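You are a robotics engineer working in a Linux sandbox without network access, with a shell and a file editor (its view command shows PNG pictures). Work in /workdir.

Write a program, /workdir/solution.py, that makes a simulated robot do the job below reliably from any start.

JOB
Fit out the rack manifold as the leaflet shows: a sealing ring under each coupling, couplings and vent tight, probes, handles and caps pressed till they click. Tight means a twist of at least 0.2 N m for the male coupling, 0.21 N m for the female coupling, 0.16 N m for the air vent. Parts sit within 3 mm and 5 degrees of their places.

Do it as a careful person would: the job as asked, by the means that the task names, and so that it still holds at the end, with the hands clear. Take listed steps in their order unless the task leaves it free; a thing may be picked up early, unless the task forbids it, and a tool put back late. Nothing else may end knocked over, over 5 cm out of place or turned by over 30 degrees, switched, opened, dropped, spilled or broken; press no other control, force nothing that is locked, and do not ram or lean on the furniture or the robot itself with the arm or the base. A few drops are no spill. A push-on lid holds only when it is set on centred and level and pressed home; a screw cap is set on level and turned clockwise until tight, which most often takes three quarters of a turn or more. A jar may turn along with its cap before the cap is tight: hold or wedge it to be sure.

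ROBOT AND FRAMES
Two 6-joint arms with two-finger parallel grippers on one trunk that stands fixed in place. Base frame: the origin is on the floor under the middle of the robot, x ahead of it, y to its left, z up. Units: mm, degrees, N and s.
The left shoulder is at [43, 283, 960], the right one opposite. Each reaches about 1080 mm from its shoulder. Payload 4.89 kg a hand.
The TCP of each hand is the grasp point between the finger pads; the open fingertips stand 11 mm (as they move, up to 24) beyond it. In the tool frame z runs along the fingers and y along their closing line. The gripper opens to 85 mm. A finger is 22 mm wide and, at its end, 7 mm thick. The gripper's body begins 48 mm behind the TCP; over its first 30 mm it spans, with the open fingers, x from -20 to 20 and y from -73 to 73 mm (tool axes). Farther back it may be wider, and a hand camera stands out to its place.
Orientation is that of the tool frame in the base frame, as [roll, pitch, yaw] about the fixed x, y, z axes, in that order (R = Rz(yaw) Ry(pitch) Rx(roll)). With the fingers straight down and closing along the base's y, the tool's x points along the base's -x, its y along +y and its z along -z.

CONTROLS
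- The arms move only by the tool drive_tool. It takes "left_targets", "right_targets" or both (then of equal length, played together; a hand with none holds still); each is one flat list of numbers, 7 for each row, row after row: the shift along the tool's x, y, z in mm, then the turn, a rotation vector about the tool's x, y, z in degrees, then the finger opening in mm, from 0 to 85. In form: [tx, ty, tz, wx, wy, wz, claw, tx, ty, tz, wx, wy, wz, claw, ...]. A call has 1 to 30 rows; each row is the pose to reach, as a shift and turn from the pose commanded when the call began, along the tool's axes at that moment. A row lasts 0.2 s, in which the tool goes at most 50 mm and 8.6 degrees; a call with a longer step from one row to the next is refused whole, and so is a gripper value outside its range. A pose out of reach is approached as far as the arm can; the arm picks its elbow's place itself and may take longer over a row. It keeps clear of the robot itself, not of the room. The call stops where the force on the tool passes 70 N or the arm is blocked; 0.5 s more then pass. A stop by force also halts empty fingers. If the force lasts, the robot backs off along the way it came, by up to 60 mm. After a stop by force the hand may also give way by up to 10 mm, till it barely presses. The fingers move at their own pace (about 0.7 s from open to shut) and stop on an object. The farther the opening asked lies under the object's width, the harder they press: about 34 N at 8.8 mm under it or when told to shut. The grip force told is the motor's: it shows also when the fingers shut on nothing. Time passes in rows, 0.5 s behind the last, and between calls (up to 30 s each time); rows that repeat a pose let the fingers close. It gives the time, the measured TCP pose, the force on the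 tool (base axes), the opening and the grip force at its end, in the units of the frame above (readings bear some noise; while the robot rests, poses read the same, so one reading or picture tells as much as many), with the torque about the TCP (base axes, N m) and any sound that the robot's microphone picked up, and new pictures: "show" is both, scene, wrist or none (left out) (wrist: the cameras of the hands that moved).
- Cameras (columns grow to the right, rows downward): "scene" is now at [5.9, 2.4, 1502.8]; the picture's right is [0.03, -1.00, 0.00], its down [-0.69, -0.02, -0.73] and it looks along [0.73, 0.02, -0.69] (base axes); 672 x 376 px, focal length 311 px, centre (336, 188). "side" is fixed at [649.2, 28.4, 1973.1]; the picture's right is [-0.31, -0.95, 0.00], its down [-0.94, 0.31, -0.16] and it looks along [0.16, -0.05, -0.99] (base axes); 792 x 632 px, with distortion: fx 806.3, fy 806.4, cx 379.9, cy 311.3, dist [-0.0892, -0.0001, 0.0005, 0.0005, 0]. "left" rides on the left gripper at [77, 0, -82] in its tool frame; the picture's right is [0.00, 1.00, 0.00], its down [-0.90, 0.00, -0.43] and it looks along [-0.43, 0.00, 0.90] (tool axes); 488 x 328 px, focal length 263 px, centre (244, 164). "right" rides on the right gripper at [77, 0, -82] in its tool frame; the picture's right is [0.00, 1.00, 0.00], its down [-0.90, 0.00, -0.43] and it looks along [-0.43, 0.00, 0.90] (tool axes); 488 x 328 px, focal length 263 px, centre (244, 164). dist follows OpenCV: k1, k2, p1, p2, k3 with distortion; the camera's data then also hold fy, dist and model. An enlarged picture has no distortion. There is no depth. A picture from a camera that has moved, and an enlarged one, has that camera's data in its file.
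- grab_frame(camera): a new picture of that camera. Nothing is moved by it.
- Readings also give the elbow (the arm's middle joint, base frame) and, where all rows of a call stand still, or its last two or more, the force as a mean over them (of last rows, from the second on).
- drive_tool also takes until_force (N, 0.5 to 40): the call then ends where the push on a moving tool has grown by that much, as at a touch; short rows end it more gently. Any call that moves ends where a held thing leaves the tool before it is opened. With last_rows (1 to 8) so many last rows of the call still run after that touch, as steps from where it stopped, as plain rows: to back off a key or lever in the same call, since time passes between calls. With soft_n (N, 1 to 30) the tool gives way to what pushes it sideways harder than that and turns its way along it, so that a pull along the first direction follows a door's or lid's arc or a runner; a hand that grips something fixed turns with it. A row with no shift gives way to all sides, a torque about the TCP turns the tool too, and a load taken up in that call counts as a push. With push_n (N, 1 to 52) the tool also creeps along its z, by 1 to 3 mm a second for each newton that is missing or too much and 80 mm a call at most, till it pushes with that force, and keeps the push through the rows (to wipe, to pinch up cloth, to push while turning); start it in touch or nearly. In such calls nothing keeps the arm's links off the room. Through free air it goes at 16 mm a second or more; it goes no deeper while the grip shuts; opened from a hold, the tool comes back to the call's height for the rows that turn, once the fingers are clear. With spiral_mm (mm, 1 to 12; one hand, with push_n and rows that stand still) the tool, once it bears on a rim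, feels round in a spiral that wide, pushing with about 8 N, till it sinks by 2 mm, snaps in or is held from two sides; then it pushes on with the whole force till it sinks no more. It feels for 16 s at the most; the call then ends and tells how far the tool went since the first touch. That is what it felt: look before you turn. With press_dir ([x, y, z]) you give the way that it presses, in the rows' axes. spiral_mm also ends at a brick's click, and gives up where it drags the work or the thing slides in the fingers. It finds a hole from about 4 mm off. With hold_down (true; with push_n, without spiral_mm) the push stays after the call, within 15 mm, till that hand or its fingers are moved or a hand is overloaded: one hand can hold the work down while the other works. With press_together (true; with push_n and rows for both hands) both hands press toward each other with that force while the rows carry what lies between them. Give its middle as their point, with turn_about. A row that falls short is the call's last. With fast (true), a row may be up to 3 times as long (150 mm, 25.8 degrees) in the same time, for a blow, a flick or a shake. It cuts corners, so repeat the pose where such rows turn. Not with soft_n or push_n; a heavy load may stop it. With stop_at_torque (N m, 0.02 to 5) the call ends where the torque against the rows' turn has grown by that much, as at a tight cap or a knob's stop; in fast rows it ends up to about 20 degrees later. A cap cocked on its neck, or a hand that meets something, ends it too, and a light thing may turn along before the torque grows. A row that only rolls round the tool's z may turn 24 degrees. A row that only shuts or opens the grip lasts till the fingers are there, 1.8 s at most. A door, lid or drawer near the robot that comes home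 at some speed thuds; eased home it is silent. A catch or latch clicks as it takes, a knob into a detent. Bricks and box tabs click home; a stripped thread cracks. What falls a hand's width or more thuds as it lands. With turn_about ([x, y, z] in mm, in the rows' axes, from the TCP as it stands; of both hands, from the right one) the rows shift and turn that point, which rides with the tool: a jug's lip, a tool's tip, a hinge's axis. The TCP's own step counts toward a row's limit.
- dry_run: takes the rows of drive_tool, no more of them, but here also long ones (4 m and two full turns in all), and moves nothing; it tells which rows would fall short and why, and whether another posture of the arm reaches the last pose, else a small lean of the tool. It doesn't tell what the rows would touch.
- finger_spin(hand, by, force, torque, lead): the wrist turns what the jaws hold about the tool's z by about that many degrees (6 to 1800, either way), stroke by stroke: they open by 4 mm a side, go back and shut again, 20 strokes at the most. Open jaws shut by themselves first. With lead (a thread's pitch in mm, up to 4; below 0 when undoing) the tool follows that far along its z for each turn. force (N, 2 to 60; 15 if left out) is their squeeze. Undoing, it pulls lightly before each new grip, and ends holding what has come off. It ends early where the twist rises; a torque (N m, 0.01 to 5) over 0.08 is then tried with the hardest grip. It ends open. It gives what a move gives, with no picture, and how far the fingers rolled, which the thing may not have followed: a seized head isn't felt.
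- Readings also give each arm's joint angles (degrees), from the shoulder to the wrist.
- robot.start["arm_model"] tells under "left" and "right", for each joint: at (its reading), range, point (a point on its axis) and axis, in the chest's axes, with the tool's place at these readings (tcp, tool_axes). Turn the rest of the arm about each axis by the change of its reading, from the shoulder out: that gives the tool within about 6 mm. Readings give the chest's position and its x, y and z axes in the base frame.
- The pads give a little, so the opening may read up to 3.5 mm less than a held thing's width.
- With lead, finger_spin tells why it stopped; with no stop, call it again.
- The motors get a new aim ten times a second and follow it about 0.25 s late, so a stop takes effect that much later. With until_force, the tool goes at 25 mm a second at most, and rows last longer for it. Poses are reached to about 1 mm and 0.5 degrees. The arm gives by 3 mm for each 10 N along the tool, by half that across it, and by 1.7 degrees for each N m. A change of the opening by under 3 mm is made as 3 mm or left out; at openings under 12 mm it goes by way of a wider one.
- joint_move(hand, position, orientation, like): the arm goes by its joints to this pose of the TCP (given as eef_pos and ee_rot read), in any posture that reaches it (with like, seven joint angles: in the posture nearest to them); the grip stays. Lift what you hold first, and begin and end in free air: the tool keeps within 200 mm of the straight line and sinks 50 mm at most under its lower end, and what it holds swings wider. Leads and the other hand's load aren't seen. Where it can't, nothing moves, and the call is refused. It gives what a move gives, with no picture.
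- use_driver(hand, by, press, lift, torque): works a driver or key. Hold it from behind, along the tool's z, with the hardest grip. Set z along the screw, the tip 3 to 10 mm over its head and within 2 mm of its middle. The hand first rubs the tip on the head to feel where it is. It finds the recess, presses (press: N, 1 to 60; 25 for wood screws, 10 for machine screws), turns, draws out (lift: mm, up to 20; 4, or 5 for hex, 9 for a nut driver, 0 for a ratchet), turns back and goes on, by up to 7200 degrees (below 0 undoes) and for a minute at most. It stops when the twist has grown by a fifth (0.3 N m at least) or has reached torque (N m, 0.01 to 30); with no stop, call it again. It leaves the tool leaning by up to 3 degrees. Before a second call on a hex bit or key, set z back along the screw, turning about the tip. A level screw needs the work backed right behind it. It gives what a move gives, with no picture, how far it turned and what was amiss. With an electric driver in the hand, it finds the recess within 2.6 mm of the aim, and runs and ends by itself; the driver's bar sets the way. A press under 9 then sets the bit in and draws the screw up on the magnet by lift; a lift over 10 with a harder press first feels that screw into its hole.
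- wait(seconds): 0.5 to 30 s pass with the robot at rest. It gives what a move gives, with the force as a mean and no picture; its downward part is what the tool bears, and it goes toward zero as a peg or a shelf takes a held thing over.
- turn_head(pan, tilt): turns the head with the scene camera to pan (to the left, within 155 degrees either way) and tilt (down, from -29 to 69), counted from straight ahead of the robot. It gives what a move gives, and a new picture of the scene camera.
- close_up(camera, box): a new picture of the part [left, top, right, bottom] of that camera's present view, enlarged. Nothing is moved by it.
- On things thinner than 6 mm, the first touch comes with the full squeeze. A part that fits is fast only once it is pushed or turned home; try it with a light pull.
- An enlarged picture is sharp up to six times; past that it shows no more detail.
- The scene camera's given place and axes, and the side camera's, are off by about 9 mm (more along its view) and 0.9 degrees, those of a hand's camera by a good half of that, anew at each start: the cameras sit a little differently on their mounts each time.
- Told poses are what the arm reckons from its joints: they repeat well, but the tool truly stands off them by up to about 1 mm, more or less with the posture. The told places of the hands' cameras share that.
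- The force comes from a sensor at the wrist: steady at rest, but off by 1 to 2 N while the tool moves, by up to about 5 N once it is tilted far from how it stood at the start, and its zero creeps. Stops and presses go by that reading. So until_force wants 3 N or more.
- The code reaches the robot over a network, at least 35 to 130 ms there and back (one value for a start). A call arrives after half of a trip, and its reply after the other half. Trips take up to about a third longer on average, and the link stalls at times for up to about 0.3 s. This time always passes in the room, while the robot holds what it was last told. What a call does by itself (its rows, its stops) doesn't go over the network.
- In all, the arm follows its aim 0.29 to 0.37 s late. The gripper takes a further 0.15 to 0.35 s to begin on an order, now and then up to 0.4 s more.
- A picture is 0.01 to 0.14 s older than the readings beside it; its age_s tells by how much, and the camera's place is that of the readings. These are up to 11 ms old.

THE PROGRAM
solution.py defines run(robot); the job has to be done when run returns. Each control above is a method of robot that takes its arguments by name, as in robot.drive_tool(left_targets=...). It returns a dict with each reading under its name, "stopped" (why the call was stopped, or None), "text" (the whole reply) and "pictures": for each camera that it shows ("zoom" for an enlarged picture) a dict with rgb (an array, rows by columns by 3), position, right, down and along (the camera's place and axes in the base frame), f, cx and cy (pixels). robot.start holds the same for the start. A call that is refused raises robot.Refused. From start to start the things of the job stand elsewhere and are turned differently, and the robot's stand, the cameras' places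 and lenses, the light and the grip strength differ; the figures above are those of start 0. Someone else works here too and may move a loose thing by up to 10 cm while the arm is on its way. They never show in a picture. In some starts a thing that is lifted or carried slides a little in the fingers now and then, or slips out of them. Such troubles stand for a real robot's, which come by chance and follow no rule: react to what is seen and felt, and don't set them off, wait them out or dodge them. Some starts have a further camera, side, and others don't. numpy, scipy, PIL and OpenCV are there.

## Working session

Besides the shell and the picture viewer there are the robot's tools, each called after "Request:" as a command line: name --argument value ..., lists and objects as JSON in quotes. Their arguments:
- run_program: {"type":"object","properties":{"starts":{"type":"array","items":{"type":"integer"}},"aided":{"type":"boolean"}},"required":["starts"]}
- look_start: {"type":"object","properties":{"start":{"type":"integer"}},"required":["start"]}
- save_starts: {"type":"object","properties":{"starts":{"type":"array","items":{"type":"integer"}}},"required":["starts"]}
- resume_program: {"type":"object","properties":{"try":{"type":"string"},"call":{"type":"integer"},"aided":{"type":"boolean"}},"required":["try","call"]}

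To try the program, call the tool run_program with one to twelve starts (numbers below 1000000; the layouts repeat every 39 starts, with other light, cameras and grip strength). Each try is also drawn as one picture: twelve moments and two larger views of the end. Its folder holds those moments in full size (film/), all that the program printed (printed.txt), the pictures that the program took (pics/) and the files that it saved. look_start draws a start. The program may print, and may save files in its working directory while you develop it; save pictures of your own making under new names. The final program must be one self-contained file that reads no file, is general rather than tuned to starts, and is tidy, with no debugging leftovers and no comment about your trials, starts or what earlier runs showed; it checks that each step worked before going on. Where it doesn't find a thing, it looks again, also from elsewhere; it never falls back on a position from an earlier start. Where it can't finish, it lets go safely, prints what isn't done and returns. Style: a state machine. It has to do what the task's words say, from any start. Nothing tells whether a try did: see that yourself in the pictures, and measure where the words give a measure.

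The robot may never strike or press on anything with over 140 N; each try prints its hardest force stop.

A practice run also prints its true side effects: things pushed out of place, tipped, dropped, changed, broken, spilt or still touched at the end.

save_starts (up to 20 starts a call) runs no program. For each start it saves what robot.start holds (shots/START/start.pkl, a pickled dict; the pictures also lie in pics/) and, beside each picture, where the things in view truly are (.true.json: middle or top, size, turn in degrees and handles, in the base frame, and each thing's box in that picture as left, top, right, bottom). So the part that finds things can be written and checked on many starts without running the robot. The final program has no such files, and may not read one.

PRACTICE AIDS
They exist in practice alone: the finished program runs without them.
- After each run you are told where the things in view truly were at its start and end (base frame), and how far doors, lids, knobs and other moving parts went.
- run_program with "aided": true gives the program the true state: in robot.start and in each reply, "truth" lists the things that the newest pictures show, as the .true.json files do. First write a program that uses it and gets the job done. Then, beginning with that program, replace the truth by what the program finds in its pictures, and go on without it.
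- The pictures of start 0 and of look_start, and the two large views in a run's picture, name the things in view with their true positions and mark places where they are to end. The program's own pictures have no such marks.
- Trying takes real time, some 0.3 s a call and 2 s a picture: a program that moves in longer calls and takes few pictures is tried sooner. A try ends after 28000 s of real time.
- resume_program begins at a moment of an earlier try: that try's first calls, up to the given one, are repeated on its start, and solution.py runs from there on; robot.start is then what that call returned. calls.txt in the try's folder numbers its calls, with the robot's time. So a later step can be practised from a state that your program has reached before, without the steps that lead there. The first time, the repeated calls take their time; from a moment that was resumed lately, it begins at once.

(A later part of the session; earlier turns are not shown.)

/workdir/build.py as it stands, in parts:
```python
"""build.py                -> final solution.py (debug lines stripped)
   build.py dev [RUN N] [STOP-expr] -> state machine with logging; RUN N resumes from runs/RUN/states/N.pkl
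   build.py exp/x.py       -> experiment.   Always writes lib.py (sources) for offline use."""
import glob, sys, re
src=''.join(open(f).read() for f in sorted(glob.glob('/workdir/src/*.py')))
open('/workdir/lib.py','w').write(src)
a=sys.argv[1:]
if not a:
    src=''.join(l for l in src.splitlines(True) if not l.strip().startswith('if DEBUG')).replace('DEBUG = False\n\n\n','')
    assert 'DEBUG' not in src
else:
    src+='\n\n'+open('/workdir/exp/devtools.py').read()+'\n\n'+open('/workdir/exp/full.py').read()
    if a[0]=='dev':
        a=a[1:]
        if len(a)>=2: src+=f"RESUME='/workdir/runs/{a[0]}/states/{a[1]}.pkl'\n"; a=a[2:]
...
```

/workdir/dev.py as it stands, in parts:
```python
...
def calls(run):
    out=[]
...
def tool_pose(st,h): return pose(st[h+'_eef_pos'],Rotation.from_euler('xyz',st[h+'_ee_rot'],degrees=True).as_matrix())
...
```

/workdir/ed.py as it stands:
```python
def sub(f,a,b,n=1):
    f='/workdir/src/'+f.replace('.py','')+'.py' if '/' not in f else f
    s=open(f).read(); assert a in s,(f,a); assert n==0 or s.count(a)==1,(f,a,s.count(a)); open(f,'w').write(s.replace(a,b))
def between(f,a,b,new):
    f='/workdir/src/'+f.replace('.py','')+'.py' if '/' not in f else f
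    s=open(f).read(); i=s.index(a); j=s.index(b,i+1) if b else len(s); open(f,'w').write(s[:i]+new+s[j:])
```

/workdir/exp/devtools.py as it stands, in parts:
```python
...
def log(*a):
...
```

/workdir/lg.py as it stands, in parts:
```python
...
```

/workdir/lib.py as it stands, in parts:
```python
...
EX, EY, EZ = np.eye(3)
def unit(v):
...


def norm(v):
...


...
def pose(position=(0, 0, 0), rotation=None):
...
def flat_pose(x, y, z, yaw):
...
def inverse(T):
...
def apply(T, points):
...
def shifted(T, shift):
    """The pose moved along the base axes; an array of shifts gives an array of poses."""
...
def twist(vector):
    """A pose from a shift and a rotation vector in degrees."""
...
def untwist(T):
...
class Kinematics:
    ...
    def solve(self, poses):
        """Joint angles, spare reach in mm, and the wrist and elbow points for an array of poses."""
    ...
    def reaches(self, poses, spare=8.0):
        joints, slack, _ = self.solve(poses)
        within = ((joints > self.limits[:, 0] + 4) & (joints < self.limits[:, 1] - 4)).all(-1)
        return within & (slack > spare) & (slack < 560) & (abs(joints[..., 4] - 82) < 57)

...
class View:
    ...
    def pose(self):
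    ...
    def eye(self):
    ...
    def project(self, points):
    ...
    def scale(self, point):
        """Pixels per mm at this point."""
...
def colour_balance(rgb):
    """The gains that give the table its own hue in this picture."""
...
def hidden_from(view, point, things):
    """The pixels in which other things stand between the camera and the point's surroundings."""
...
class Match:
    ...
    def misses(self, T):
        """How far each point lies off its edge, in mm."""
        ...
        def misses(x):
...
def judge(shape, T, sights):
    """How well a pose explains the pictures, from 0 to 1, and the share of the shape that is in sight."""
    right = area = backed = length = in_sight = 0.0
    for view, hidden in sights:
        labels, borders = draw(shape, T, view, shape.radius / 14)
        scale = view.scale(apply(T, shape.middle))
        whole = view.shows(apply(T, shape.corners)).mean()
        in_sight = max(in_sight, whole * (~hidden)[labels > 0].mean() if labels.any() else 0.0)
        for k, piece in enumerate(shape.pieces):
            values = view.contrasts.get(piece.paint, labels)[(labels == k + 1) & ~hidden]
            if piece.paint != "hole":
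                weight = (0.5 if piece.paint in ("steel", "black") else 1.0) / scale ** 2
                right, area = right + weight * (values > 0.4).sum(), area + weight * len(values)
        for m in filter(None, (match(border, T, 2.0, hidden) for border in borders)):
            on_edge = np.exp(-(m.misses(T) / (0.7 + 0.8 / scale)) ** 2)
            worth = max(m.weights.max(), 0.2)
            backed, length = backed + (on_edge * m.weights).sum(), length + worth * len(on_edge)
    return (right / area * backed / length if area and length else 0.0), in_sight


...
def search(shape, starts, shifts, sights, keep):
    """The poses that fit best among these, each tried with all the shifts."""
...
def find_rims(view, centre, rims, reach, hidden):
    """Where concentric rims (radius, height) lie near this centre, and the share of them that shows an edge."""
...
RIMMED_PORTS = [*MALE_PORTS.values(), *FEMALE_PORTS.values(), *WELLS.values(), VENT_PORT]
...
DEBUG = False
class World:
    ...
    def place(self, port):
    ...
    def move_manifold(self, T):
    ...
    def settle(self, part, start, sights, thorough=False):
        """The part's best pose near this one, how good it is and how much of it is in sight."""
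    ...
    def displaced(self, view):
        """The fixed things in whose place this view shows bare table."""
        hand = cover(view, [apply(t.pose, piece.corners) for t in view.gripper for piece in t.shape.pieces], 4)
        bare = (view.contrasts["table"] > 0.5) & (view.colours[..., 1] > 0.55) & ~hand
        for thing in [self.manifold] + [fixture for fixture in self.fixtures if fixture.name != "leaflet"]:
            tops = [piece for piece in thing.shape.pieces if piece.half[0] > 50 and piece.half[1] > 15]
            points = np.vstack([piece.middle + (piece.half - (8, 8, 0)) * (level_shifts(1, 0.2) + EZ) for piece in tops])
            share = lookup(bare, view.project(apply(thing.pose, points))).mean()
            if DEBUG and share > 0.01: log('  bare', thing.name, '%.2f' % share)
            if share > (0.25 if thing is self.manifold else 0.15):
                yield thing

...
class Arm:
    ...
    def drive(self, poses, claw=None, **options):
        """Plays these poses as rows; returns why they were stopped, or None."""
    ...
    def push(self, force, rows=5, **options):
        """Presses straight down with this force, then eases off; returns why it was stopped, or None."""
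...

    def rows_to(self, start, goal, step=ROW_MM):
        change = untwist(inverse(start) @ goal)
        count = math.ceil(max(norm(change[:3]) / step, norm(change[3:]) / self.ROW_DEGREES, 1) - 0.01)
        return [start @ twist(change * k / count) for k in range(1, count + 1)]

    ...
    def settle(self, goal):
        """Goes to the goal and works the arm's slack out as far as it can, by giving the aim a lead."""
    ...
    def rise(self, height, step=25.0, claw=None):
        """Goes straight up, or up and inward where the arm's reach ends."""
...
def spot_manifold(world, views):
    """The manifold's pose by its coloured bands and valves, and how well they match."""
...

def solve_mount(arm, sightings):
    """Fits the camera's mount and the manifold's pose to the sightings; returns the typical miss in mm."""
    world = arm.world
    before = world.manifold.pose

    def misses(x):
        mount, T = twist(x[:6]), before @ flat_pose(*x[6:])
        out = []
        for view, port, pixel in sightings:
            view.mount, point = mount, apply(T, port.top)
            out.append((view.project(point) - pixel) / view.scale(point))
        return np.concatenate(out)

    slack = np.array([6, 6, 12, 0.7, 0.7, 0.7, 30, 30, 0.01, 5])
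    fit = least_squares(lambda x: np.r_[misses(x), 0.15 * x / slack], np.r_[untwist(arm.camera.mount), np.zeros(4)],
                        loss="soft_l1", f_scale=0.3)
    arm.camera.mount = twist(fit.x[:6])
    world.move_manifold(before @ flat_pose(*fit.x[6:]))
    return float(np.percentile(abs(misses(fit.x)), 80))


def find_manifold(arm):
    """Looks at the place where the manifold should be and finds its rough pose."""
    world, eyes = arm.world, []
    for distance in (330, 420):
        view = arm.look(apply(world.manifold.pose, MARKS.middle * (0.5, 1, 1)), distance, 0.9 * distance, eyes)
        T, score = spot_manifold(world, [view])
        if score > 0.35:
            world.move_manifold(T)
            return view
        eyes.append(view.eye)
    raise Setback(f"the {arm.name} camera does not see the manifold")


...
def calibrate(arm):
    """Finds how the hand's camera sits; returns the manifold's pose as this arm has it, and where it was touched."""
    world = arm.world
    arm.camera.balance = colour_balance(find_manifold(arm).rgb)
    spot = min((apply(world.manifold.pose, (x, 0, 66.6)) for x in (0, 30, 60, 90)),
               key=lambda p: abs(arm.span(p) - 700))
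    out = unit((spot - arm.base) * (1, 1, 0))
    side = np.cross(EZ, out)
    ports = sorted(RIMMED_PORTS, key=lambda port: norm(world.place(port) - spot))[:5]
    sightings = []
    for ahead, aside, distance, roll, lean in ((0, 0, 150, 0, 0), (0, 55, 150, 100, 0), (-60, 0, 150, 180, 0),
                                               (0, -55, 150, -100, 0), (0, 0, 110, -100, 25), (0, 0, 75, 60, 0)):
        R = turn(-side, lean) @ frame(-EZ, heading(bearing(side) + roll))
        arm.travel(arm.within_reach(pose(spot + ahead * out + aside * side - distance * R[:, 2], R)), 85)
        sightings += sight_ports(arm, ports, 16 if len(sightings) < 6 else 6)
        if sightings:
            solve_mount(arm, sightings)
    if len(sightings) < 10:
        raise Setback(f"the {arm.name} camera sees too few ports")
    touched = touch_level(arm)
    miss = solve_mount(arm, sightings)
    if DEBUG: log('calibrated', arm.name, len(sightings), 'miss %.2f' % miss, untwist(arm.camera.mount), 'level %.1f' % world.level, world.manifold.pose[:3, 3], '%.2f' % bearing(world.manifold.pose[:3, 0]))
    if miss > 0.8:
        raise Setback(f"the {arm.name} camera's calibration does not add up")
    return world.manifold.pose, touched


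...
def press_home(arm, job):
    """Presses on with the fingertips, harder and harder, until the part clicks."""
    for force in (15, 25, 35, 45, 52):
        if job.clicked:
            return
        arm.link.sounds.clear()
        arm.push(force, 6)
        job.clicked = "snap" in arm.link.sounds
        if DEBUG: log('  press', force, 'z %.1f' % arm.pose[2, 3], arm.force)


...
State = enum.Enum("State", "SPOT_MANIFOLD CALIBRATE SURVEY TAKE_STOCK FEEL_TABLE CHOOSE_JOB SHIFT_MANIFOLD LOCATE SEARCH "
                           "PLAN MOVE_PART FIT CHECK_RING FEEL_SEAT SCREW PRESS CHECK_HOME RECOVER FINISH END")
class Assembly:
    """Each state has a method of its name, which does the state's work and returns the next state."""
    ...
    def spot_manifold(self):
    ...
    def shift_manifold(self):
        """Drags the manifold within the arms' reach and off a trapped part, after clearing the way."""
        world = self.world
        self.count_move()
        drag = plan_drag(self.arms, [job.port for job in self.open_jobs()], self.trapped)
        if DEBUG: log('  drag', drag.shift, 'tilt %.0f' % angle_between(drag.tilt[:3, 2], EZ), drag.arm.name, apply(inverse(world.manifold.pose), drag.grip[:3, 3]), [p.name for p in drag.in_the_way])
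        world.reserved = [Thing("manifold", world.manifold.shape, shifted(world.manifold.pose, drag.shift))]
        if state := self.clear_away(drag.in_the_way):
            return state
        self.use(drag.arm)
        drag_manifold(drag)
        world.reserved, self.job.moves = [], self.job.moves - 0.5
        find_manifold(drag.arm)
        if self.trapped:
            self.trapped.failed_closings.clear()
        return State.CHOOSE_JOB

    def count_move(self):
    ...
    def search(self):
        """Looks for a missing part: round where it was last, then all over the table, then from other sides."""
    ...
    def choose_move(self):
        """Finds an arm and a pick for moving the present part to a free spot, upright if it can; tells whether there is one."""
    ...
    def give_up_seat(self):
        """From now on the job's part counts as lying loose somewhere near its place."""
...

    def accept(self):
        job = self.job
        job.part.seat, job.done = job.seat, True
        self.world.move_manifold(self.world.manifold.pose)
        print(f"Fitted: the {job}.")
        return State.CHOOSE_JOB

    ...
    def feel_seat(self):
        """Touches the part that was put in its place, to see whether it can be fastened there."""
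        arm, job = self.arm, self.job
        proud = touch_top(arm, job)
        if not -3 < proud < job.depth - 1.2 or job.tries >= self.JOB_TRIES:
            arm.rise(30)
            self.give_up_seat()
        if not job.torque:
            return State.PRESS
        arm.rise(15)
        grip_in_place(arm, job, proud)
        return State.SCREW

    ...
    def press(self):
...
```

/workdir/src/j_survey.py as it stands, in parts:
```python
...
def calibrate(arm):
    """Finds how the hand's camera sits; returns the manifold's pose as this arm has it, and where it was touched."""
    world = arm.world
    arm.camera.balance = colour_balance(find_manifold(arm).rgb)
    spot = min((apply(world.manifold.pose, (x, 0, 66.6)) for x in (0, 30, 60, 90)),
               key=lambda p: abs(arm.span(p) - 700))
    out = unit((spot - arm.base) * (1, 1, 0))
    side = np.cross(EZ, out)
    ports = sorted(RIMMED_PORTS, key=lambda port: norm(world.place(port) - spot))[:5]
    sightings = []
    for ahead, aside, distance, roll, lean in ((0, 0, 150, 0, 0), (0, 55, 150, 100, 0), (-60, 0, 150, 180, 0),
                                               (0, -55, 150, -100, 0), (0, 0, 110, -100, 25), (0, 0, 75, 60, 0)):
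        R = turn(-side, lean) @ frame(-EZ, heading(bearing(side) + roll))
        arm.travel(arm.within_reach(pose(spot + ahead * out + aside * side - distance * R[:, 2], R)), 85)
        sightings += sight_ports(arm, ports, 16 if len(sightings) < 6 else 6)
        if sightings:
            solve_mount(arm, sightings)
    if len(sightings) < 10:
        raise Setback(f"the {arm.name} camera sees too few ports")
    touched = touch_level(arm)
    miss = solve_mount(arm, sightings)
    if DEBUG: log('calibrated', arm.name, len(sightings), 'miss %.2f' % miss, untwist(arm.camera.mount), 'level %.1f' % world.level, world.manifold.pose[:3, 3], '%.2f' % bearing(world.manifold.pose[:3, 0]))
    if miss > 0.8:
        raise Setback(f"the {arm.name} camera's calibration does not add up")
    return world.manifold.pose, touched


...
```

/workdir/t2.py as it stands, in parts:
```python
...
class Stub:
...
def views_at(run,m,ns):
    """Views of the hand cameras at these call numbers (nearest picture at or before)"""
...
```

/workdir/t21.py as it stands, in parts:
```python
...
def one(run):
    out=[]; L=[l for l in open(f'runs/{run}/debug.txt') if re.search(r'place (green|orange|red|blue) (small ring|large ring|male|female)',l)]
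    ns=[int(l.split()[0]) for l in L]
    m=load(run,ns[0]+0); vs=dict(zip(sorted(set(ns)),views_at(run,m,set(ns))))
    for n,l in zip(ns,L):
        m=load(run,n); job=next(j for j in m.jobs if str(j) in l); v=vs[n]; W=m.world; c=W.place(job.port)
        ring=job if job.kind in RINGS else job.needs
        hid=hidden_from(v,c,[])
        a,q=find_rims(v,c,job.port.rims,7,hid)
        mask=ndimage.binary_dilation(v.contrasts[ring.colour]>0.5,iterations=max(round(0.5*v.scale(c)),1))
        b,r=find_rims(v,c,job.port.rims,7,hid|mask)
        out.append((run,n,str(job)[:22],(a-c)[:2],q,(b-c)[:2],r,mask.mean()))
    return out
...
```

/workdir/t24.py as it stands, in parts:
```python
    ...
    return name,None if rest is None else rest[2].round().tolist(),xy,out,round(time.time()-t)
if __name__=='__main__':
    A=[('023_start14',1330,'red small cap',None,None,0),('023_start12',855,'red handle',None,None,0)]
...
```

```bash
cd /workdir && cat > t25.py <<'E'
from t2 import *
m=Assembly(Stub(32)); print(m.arms[0].model.limits.tolist(),m.arms[0].model.wrist,m.arms[0].model.hand,m.arms[0].model.wrist_side)
for run,n0 in (('024_start31',676),('024_start24',526)):
    for n,name,kw,r in calls('runs/'+run):
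        if n0-2<=n<=n0 and name=='drive_tool':
            h='left' if 'left_targets' in kw else 'right'; a=m.arms[h=='right']; T=tool_pose(r,h); q,s,P=a.model.solve(T)
            print(n,r['clock'],r[h+'_joint angles'],q.round(),round(float(s)),P.round().tolist())
    G=shifted(T,-21*EZ); print(' goal',a.model.solve(G)[0].round())
# all poses reached: extremes of q4, q3
E=[]
for run in sorted(glob.glob('runs/02[34]_start*')):
    for n,name,kw,r in calls(run):
        for h in ('left','right'):
            if h+'_targets' in kw: E.append((*r[h+'_joint angles'],r[h+'_eef_pos'][2]))
E=np.array(E); print(E.min(0),E.max(0)); k=E[:,4]>205; print(np.unique((E[k][:,[1,3,4,5,7]]/4).round()*4,axis=0).astype(int).tolist())
E
python3 t25.py
```

```text
[[-170.0, 170.0], [-95.0, 112.0], [2.0, 164.0], [-66.0, 273.0], [-170.0, 170.0], [-175.0, 175.0]] 100.03461567613012 242.00599269615583 127.01735623205366
675 1225.0 [45.9, 47.4, 0.0, 126.9, 218.9, 135.4, -143.8] [  46.   47.  127.  219.  135. -144.] 450 [[259.0, 23.0, 928.0], [209.0, 74.0, 858.0], [300.0, 163.0, 858.0], [278.0, 196.0, 1248.0]]
676 1226.7 [45.9, 50.6, 0.0, 126.0, 221.1, 135.4, -143.8] [  46.   51.  126.  221.  135. -144.] 445 [[258.0, 23.0, 909.0], [209.0, 74.0, 839.0], [300.0, 162.0, 839.0], [289.0, 184.0, 1230.0]]
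 goal [  46.   54.  125.  223.  135. -144.]
525 764.0 [36.1, 44.6, 0.0, 140.9, 232.0, 122.7, -152.8] [  36.   45.  141.  232.  123. -153.] 542 [[247.0, -117.0, 945.0], [192.0, -158.0, 872.0], [267.0, -261.0, 872.0], [301.0, -244.0, 1263.0]]
526 765.7 [36.1, 48.6, 0.0, 140.0, 234.9, 122.7, -152.8] [  36.   49.  140.  235.  123. -153.] 536 [[247.0, -118.0, 926.0], [192.0, -158.0, 853.0], [266.0, -261.0, 853.0], [318.0, -232.0, 1241.0]]
 goal [  36.   53.  139.  238.  123. -153.]
[ -49.1  -16.7    0.    11.4   31.    27.9 -171.2  760.9] [  54.1   84.2    0.   142.8  234.9  139.1  170.8 1071. ]
[[32, 144, 204, 88, 768], [32, 144, 204, 92, 768], [36, 120, 208, 124, 896], [40, 112, 208, 56, 888], [40, 116, 208, 52, 892], [40, 116, 212, 52, 876], [40, 120, 212, 124, 864], [40, 120, 212, 124, 872], [40, 120, 220, 88, 872], [40, 120, 220, 88, 892], [40, 140, 212, 36, 820], [40, 140, 228, 124, 824], [40, 144, 228, 124, 836], [44, 108, 212, 96, 892], [44, 108, 212, 108, 856], [44, 108, 212, 108, 864], [44, 108, 212, 108, 876], [44, 108, 212, 112, 872], [44, 108, 212, 112, 888], [44, 108, 216, 96, 872], [44, 112, 208, 56, 864], [44, 112, 208, 56, 876], [44, 112, 212, 56, 852], [44, 112, 212, 56, 856], [44, 112, 212, 108, 864], [44, 116, 212, 52, 844], [44, 116, 212, 52, 848], [44, 116, 212, 52, 856], [44, 116, 212, 52, 864], [44, 120, 212, 124, 860], [44, 120, 212, 124, 864], [44, 120, 216, 124, 852], [44, 120, 216, 124, 856], [44, 120, 224, 88, 848], [44, 120, 224, 88, 852], [44, 120, 224, 88, 856], [44, 120, 224, 88, 864], [44, 124, 220, 124, 836], [44, 128, 216, 136, 824], [44, 128, 216, 136, 836], [44, 132, 220, 64, 788], [44, 132, 220, 64, 796], [44, 140, 208, 32, 792], [44, 140, 216, 36, 800], [44, 140, 232, 124, 804], [48, 104, 204, 132, 844], [48, 104, 208, 132, 844], [48, 108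, 204, 108, 824], [48, 108, 208, 108, 804], [48, 108, 212, 108, 852], [48, 108, 212, 112, 852], [48, 108, 216, 96, 848], [48, 108, 216, 96, 856], [48, 108, 216, 96, 864], [48, 108, 216, 112, 844], [48, 112, 212, 56, 852], [48, 112, 216, 56, 844], [48, 120, 224, 124, 804], [48, 120, 224, 124, 808], [48, 124, 220, 124, 828], [48, 128, 220, 136, 808], [48, 132, 224, 64, 764], [48, 132, 224, 64, 768], [48, 132, 224, 64, 772], [48, 140, 236, 124, 784], [52, 108, 212, 108, 776], [52, 120, 224, 124, 800], [52, 124, 208, 36, 764], [52, 128, 220, 136, 788], [52, 136, 220, 36, 760], [52, 140, 216, 32, 760], [52, 140, 220, 36, 772], [56, 108, 212, 108, 764]]
```

```bash
cd /workdir && cat > t25.py <<'E'
from t2 import *
m=Assembly(Stub(32)); E=[]
for run in sorted(glob.glob('runs/02[234]_start*')):
    for n,name,kw,r in calls(run):
        for h in ('left','right'):
            if h+'_targets' in kw: 
                a=m.arms[h=='right']; P=a.model.solve(tool_pose(r,h))[2]; P=P*(1,a.sign,1); k=P[:3,0].argmin(); E.append((*P[k],k,int(run.split('start')[1]),n))
E=np.array(E); k=(E[:,0]<300)&(E[:,2]<960); F=E[k]; print(len(E),k.sum())
seen=set()
for e in F[np.argsort(F[:,2])]:
    key=(e[4],e[5]//30)
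    if key not in seen: seen.add(key); print(e.round().astype(int).tolist(),end=' ')
E
python3 t25.py
```

```text
22245 50
[209, 74, 839, 1, 31, 676] [230, 50, 841, 1, 34, 517] [192, 158, 853, 1, 24, 526] [284, 74, 888, 1, 4, 633] [267, 209, 928, 1, 17, 887] [289, 108, 931, 1, 3, 1287] [300, 119, 932, 1, 38, 886] [281, 27, 942, 1, 26, 662] [280, 23, 951, 1, 36, 979] [268, 170, 956, 1, 24, 540] [298, 149, 956, 1, 32, 603] [292, -6, 957, 1, 36, 896] 
```

```bash
cd /workdir && for a in "32 1220" "34 1212" "22 367" "29 581" "38 592" "27 1609" "24 386" "27 526"; do set -- $a; echo "== $1"; python3 lg.py 024_start$1 $(($2-16)) $(($2+22)) "located|pre-grasp|grip |met|cap end|gone" | cut -c1-150 | head -8; done
```

```text
== 32
1209 cap end red small cap side 1 facing 1.00 ratio 0.99
1209 located red small cap ([ 861.25, -323.8 , 760.22]), [0., 0., 1.]), 0.7)
1213 pre-grasp red small cap q 0.91 seen 1.00 moved 0.8 turn 0.0
1218 grip red small cap width 12.0 of 21 force 0.1 tilt 0 cost 0.2 patch on pad [ 0. 0. -4.] miss [-0.27 0.26 -0.25]
1228 gone red small cap [ 861.37 -322.97 760.22] q 0.00 was 0.70
1228 cap end red small cap side 1 facing 0.93 ratio 0.99
1228 located red small cap ([ 854.96, -410.38, 760.22]), [-0., -0., 1.]), 0.74)
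1232 pre-grasp red small cap q 0.92 seen 1.00 moved 0.7 turn 0.0
== 34
1204 pre-grasp red small cap q 0.97 seen 1.00 moved 0.5 turn 0.0
1210 grip red small cap width 11.9 of 21 force 0.0 tilt 0 cost 0.5 patch on pad [ 0. 0. -4.] miss [ 0.44 -0.31 -0.05]
1220 gone red small cap [500.02 18.62 750.12] q 0.00 was 0.93
1220 cap end red small cap side -1 facing 0.95 ratio 0.99
1220 located red small cap ([562.19, 55.71, 750.12]), [0., 0., 1.]), 0.95)
1224 pre-grasp red small cap q 0.97 seen 1.00 moved 0.1 turn 0.0
1229 grip red small cap width 20.5 of 21 force 25.1 tilt 0 cost 0.4 patch on pad [ 0. 0. -4.] miss [-0.14 -0.39 0.05]
== 22
357 located red male coupling ([ 879.94, -341.01, 750.27]), [-0.91, 0.41, -0.06]), 0.71)
359 pre-grasp red male coupling q 0.70 seen 1.00 moved 0.4 turn 1.8
365 grip red male coupling width 13.2 of 22 force 0.1 tilt 14 cost 5.6 patch on pad [ 8. 0. -4.5] miss [ 0.29 -0.17 0. ]
376 gone red male coupling [ 879.94 -341.01 750.27] q 0.00 was 0.71
376 located red male coupling ([ 800.03, -368.66, 750.11]), [-0.91, 0.4 , -0.05]), 0.7)
378 pre-grasp red male coupling q 0.67 seen 0.99 moved 0.1 turn 1.5
384 grip red male coupling width 12.9 of 12 force 30.5 tilt 53 cost 10.7 patch on pad [-2. 0. 0.] miss [0.35 0.07 0.21]
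== 29
573 located red female coupling ([ 657.07, -229.25, 753.01]), [ 0.83, -0.56, -0.02]), 0.75)
576 pre-grasp red female coupling q 0.51 seen 1.00 moved 0.9 turn 7.2
579 grip red female coupling width 20.1 of 28.6 force 0.0 tilt 21 cost 3.6 patch on pad [-2. -0. -6.] miss [-0.45 0.11 -0.2 ]
592 gone red female coupling [ 657.07 -229.25 753.01] q 0.00 was 0.75
592 located red female coupling ([ 578.12, -241.75, 754.39]), [ 0.79, -0.61, -0.09]), 0.63)
594 pre-grasp red female coupling q 0.57 seen 1.00 moved 0.9 turn 5.9
597 grip red female coupling width 28.7 of 28.6 force 30.4 tilt 25 cost 7.2 patch on pad [-2. 0. -6.] miss [ 0.12 -0.15 -0.04]
== 38
580 located blue female coupling ([ 883.58, -348.29, 762.79]), [-0.72, -0.69, 0.06]), 0.7)
582 pre-grasp blue female coupling q 0.61 seen 1.00 moved 1.4 turn 1.0
590 grip blue female coupling width 19.2 of 28.6 force 0.0 tilt 27 cost 3.5 patch on pad [-2. -0. -4.5] miss [-0.4 0.32 -0.19]
602 gone blue female coupling [ 883.58 -348.29 762.79] q 0.00 was 0.70
602 cap end red small cap side 1 facing 0.90 ratio 1.00
602 cap end blue small cap side 1 facing 0.98 ratio 1.00
602 located blue female coupling ([ 885.26, -295.33, 764.13]), [-0.56, -0.83, 0.06]), 0.66)
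604 pre-grasp blue female coupling q 0.61 seen 1.00 moved 0.4 turn 0.7
== 27
1601 located blue handle ([ 480.89, -100.34, 747.42]), [-0.33, -0.94, 0. ]), 0.83)
1603 pre-grasp blue handle q 0.81 seen 0.52 moved 0.5 turn 1.3
1607 grip blue handle width 40.8 of 50 force 0.0 tilt 60 cost 7.0 patch on pad [-8. 0. -6.] miss [-0.13 0.26 -0.32]
1617 gone blue handle [ 480.89 -100.34 747.42] q 0.07 was 0.83
1617 located blue handle ([499.41, -85.37, 751.52]), [-0., 0., 1.]), 0.75)
1622 pre-grasp blue handle q 0.72 seen 1.00 moved 0.6 turn 0.0
1627 grip blue handle width 15.1 of 15 force 34.5 tilt 0 cost 0.7 patch on pad [ 0. 0. -3.2] miss [-0.07 -0.29 -0.35]
== 24
381 gone red female coupling [ 801.62 -359.01 757.15] q 0.34 was 0.53
381 located red male coupling ([ 878.26, -262.39, 751.05]), [ 0.98, -0.2 , -0.05]), 0.67)
383 pre-grasp red male coupling q 0.69 seen 1.00 moved 0.8 turn 5.0
385 met [ 0.96 -1.29 13.14] [ 0. -0.3 2.1]
386 SETBACK MOVE_PART red male coupling r | the fingers met something on their way to the red male coupling
401 gone red male coupling [ 878.26 -262.39 751.05] q 0.00 was 0.67
== 27
520 located red female coupling ([ 720.33, -224.68, 762.62]), [ 0.98, -0.2 , -0.04]), 0.57)
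523 pre-grasp red female coupling q 0.60 seen 1.00 moved 0.3 turn 2.7
525 met [0.23 0.03 1.42] [-0.2 0.6 0.6]
526 SETBACK MOVE_PART red female coupling r | the fingers met something on their way to the red female coupling
532 located red female coupling ([ 720.7 , -224.62, 763.2 ]), [ 0.98, -0.2 , -0.04]), 0.62)
534 pre-grasp red female coupling q 0.70 seen 1.00 moved 0.4 turn 2.4
538 grip red female coupling width 61.3 of 61 force 32.5 tilt 3 cost 3.5 patch on pad [-0. 0. -7.5] miss [ 0.09 -0.01 0.59]
```

```bash
cd /workdir && cat > t25.py <<'E'
import re,glob,collections,numpy as np
D=collections.defaultdict(list); Q=collections.defaultdict(list)
for f in glob.glob('runs/02[34]_start*/debug.txt'):
    cur=None
    for l in open(f):
        if m:=re.search(r'place \w+ (.*?) on the.*q (\S+)',l): Q[m[1]].append(float(m[2]))
        if m:=re.search(r'top \w+ (.*?) on the.*proud (\S+)',l):
            if cur and cur['z'] and cur['k']==m[1]: D[m[1]].append((cur['p'],float(m[2]),cur['f'],cur['z'][-2]-cur['z'][-1] if len(cur['z'])>1 else np.nan)); cur=None
            else: cur=dict(k=m[1],p=float(m[2]),z=[],f=0)
        elif cur and (m:=re.search(r' press (\d+) z (\S+)',l)): cur['z'].append(float(m[2])); cur['f']=int(m[1])
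for k,v in D.items():
    v=np.array(v); print(k,len(v),'before',np.percentile(v[:,0],(0,10,50,100)).round(1),'after',np.percentile(v[:,1],(0,50,95,100)).round(1),collections.Counter(v[:,2].astype(int).tolist()),'last step',np.nanpercentile(v[:,3],(0,10,50)).round(1))
for k,v in Q.items(): print(k,np.percentile(v,(0,5,10,20,50)).round(2))
E
python3 t25.py
```

```text
probe 49 before [ 4.5  5.3  6.5 14. ] after [-0.4 -0.1  5.4 11.1] Counter({25: 33, 35: 5, 52: 5, 15: 4, 45: 2}) last step [0.1 1.3 4.7]
handle 43 before [0.8 1.  1.2 1.6] after [-0.3 -0.1  0.2  0.3] Counter({25: 21, 35: 13, 15: 9}) last step [0.8 0.9 1.1]
small cap 48 before [0.9 1.1 1.2 1.6] after [-0.3 -0.   0.3  0.4] Counter({25: 29, 15: 11, 35: 8}) last step [0.9 1.  1.1]
large cap 45 before [1.  1.2 1.4 7.9] after [-0.3  0.2  0.4  0.5] Counter({25: 27, 35: 10, 15: 8}) last step [0.8 1.  1.2]
small ring [0.39 0.42 0.45 0.49 0.68]
large ring [0.34 0.41 0.46 0.49 0.71]
male coupling [0.36 0.37 0.42 0.44 0.5 ]
female coupling [0.39 0.45 0.47 0.5  0.54]
air vent [0.69 0.73 0.74 0.76 0.81]
probe [0.13 0.18 0.21 0.26 0.8 ]
handle [0.03 0.55 0.64 0.76 0.82]
small cap [0.53 0.67 0.83 0.85 0.87]
large cap [0.6  0.73 0.75 0.77 0.82]
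```

```bash
cd /workdir && cat > e_tmp.py <<'E'
from ed import *
sub('src/h_arm.py','''    def rows_to(self, start, goal, step=ROW_MM):''','''    def press(self, force):
        """Presses down and lifts off again. It gives way sideways, since the arm's bending would push the work outward."""
        start, inward = self.pose, unit((self.base - self.aim[:3, 3]) * (1, 1, 0))
        if not self.drive([self.aim] * 8, push_n=force, press_dir=(-self.aim[2, :3]).tolist(), soft_n=1):
            self.aim = shifted(self.pose, force * (0.1 * inward - 0.5 * EZ))
        if DEBUG: log('  press', force, 'z %.1f' % self.pose[2, 3], self.force, untwist(inverse(start) @ self.pose))
        lifted = shifted(start, (self.pose[2, 3] - start[2, 3] + 2) * EZ)
        self.drive([lifted] * 3)
        self.aim = self.pose
        self.settle(lifted)

    def rows_to(self, start, goal, step=ROW_MM):''')
sub('src/m_mounting.py','''        arm.push(force, 6)
        job.clicked = "snap" in arm.link.sounds
        if DEBUG: log('  press', force, 'z %.1f' % arm.pose[2, 3], arm.force)
''','''        arm.press(force)
        job.clicked = "snap" in arm.link.sounds
''')
sub('src/n_machine.py','''        if not -3 < proud < job.depth - 1.2 or job.tries >= self.JOB_TRIES:
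            arm.rise(30)
            self.give_up_seat()
''','''        if not -3 < proud < job.depth - 1.2:
            arm.rise(30)
            self.give_up_seat()
        if job.tries >= self.JOB_TRIES:
            arm.rise(30)
            self.take_back(shifted(self.world.manifold.pose @ job.seat, proud * EZ))
            job.tries = 0
            return State.MOVE_PART if self.choose_move() else State.CHOOSE_JOB
''')
sub('src/n_machine.py','''        self.count_move()
        self.part, job.part = job.part, None
        self.part.pose, self.part.seat, self.part.quality = shifted(T, (job.depth + 0.5) * EZ), None, 0.5
        return State.PLAN
''','''        self.take_back(shifted(T, (job.depth + 0.5) * EZ))
        return State.PLAN
''')
sub('src/n_machine.py','''    def accept(self):''','''    def take_back(self, T):
        """From now on the job's part counts as loose in this pose, to be put in anew."""
        self.count_move()
        self.part, self.job.part = self.job.part, None
        self.part.pose, self.part.seat, self.part.quality = T, None, 0.5

    def accept(self):''')
sub('src/n_machine.py','''"""Touches the part that was put in its place, to see whether it can be fastened there."""''',
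 '''"""Touches the part that was put in its place; one that has withstood several tries to fasten it is taken out."""''')
sub('src/b_kinematics.py','''        joints, slack, _ = self.solve(poses)
        within = ((joints > self.limits[:, 0] + 4) & (joints < self.limits[:, 1] - 4)).all(-1)
        return within & (slack > spare)''','''        joints, slack, points = self.solve(poses)
        within = ((joints > self.limits[:, 0] + 4) & (joints < self.limits[:, 1] - 4)).all(-1)
        clear_of_trunk = norm(points[..., :3, :2]).min(-1) > 275
        return within & clear_of_trunk & (slack > spare)''')
sub('src/j_survey.py','''    """Fits the camera's mount and the manifold's pose to the sightings; returns the typical miss in mm."""
    world = arm.world
    before = world.manifold.pose
''','''    """Fits the camera's mount and the manifold's pose to the sightings; returns the typical miss in mm.

    While the sightings are few, the mount stays near the one that the robot tells.
    """
    world = arm.world
    before, firmness = world.manifold.pose, 0.15 if len(sightings) > 10 else 1.0
''')
sub('src/j_survey.py','np.r_[misses(x), 0.15 * x / slack]','np.r_[misses(x), firmness * x / slack]')
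sub('src/j_survey.py','''    arm.camera.balance = colour_balance(find_manifold(arm).rgb)
''','''    arm.camera.mount = np.eye(4)
    arm.camera.balance = colour_balance(find_manifold(arm).rgb)
''')
E
python3 e_tmp.py && python3 build.py dev && cat > t26.py <<'E'
"""first-viewpoint calibration: prediction error for the later viewpoints, old vs new firmness"""
from t2 import *
import lib,re
from multiprocessing import Pool
def one(run):
    out=[]; txt=open(f'runs/{run}/debug.txt').read(); C=calls('runs/'+run); prev=0
    for mm in re.finditer(r'(\d+) calibrated (\w+) \d+ miss \S+ \[(.*?)\] level (\S+) \[(.*?)\] (\S+)',txt):
        end=int(mm[1]); h=mm[2]; mount=twist(np.array(mm[3].split(),float)); M=flat_pose(*np.array(mm[5].split(),float),float(mm[6]))
        m=Assembly(Stub(int(run.split('start')[1]))); W=m.world; a=m.arms[h=='right']
        ns=[n for n,name,kw,r in C if prev<n<end and kw.get('camera')==h]; prev=end
        vs=views_at(run,m,ns[:1]); a.camera.balance=colour_balance(vs[0].rgb)
        k=1
        while ns[k+1]==ns[k]+1: k+=1
        vs=views_at(run,m,ns[:k+3]); W.level=740 if len(out)==0 else M[2,3]; T,s=spot_manifold(W,vs[:1]); S=[]
        if T is None: continue
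        W.move_manifold(T)
        for v in vs[1:k+1]:
            port=min(RIMMED_PORTS,key=lambda p:norm(v.project(W.place(p))-v.size/2)); c=W.place(port)
            at,q=find_rims(v,c,port.rims,16,hidden_from(v,c,[]))
            if q>0.4: S.append((v,port,v.project(at)))
        res=[]
        for sights in (S*3,S) if len(S)>3 else ():
            a.camera.mount=np.eye(4); W.move_manifold(T)
            if sights is S: solve_mount(a,S)
            else:
                src=open('src/j_survey.py').read(); g=dict(vars(lib)); exec(src[src.index('def solve_mount'):src.index('def find_manifold')].replace('else 1.0','else 0.15'),g); g['solve_mount'](a,S)
            v=vs[-1]; e=[]
            for port in RIMMED_PORTS:
                v.mount=a.camera.mount; p=v.project(W.place(port)); v.mount=mount; c=apply(M,port.top); e.append(norm(p-v.project(c))/v.scale(c))
            res.append(round(float(np.median(e)),1))
        out.append((len(S),*res))
    return run[4:],out
if __name__=='__main__':
    for r in Pool(2).imap(one,[os.path.basename(r) for r in sorted(glob.glob('runs/024_start*'))]): print(*r)
E
python3 t26.py
```

```text
start22 [(5, 8.9, 6.8), (4, 4.1, 7.5)]
start24 [(4, 133.5, 14.0), (5, 4.8, 2.2)]
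start26 [(4, 4.2, 6.5), (5, 3.6, 5.6)]
start27 [(5, 3.5, 6.6), (5, 7.8, 2.2)]
start28 [(5, 1.9, 7.2), (0,)]
start29 [(5, 1.5, 2.4), (5, 10.0, 10.3)]
start31 [(5, 8.3, 11.8), (5, 11.0, 4.0)]
start32 [(5, 10.8, 9.1), (5, 19.3, 9.7)]
start33 [(5, 5.1, 3.9), (5, 4.2, 2.9)]
start34 [(5, 2.4, 4.2), (2,)]
start36 [(5, 12.5, 3.5), (5, 6.3, 6.4)]
start38 [(3,), (5, 7.1, 3.9)]
```

```bash
cd /workdir && cat > e_tmp.py <<'E'
from ed import *
sub('src/j_survey.py','0.15 if len(sightings) > 10 else 1.0','0.6 if len(sightings) < 6 else 0.15')
sub('src/j_survey.py','16 if len(sightings) < 6 else 6','18 if len(sightings) < 6 else 6')
E
python3 e_tmp.py && python3 build.py dev && sed -i "s/replace('else 1.0','else 0.15')/replace('0.6 if','0.15 if')/" t26.py && python3 t26.py | tr '\n' ';'; echo; python3 t24.py | awk '{print}' | grep -c FIT; python3 namecheck.py | tail -5; ls runs/024_start26/states | sort -n | awk '$1+0>690 && $1+0<770' | tr '\n' ' '
```

```text
start22 [(5, 8.9, 6.7), (4, 4.1, 6.9)];start24 [(4, 133.5, 7.3), (5, 4.8, 2.6)];start26 [(4, 4.2, 6.1), (5, 3.6, 5.3)];start27 [(5, 3.5, 3.9), (5, 7.8, 2.1)];start28 [(5, 1.9, 6.0), (0,)];start29 [(5, 1.5, 2.0), (5, 10.0, 10.2)];start31 [(5, 8.3, 11.1), (5, 11.0, 4.8)];start32 [(5, 10.8, 9.2), (5, 19.3, 10.2)];start33 [(5, 5.1, 4.1), (5, 4.2, 2.3)];start34 [(5, 2.4, 3.3), (2,)];start36 [(5, 12.5, 4.8), (5, 6.3, 5.9)];start38 [(3,), (5, 7.1, 4.3)];
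17
undefined _KEEP in keep
unused globals ['checkpoint', 'say', 'setup', 'truth']
unused methods ['calibrate', 'check_home', 'check_ring', 'choose_job', 'feel_seat', 'feel_table', 'finish', 'fit', 'locate', 'move_part', 'plan', 'recover', 'screw', 'search', 'shift_manifold', 'survey']
unknown attrs ['ALL_SETBACKS', 'JOB_MOVES', 'JOB_SETBACKS', 'JOB_TRIES', 'ROWS', 'ROW_DEGREES', 'ROW_MM']
unused attrs []
716.pkl 768.pkl 769.pkl 
```

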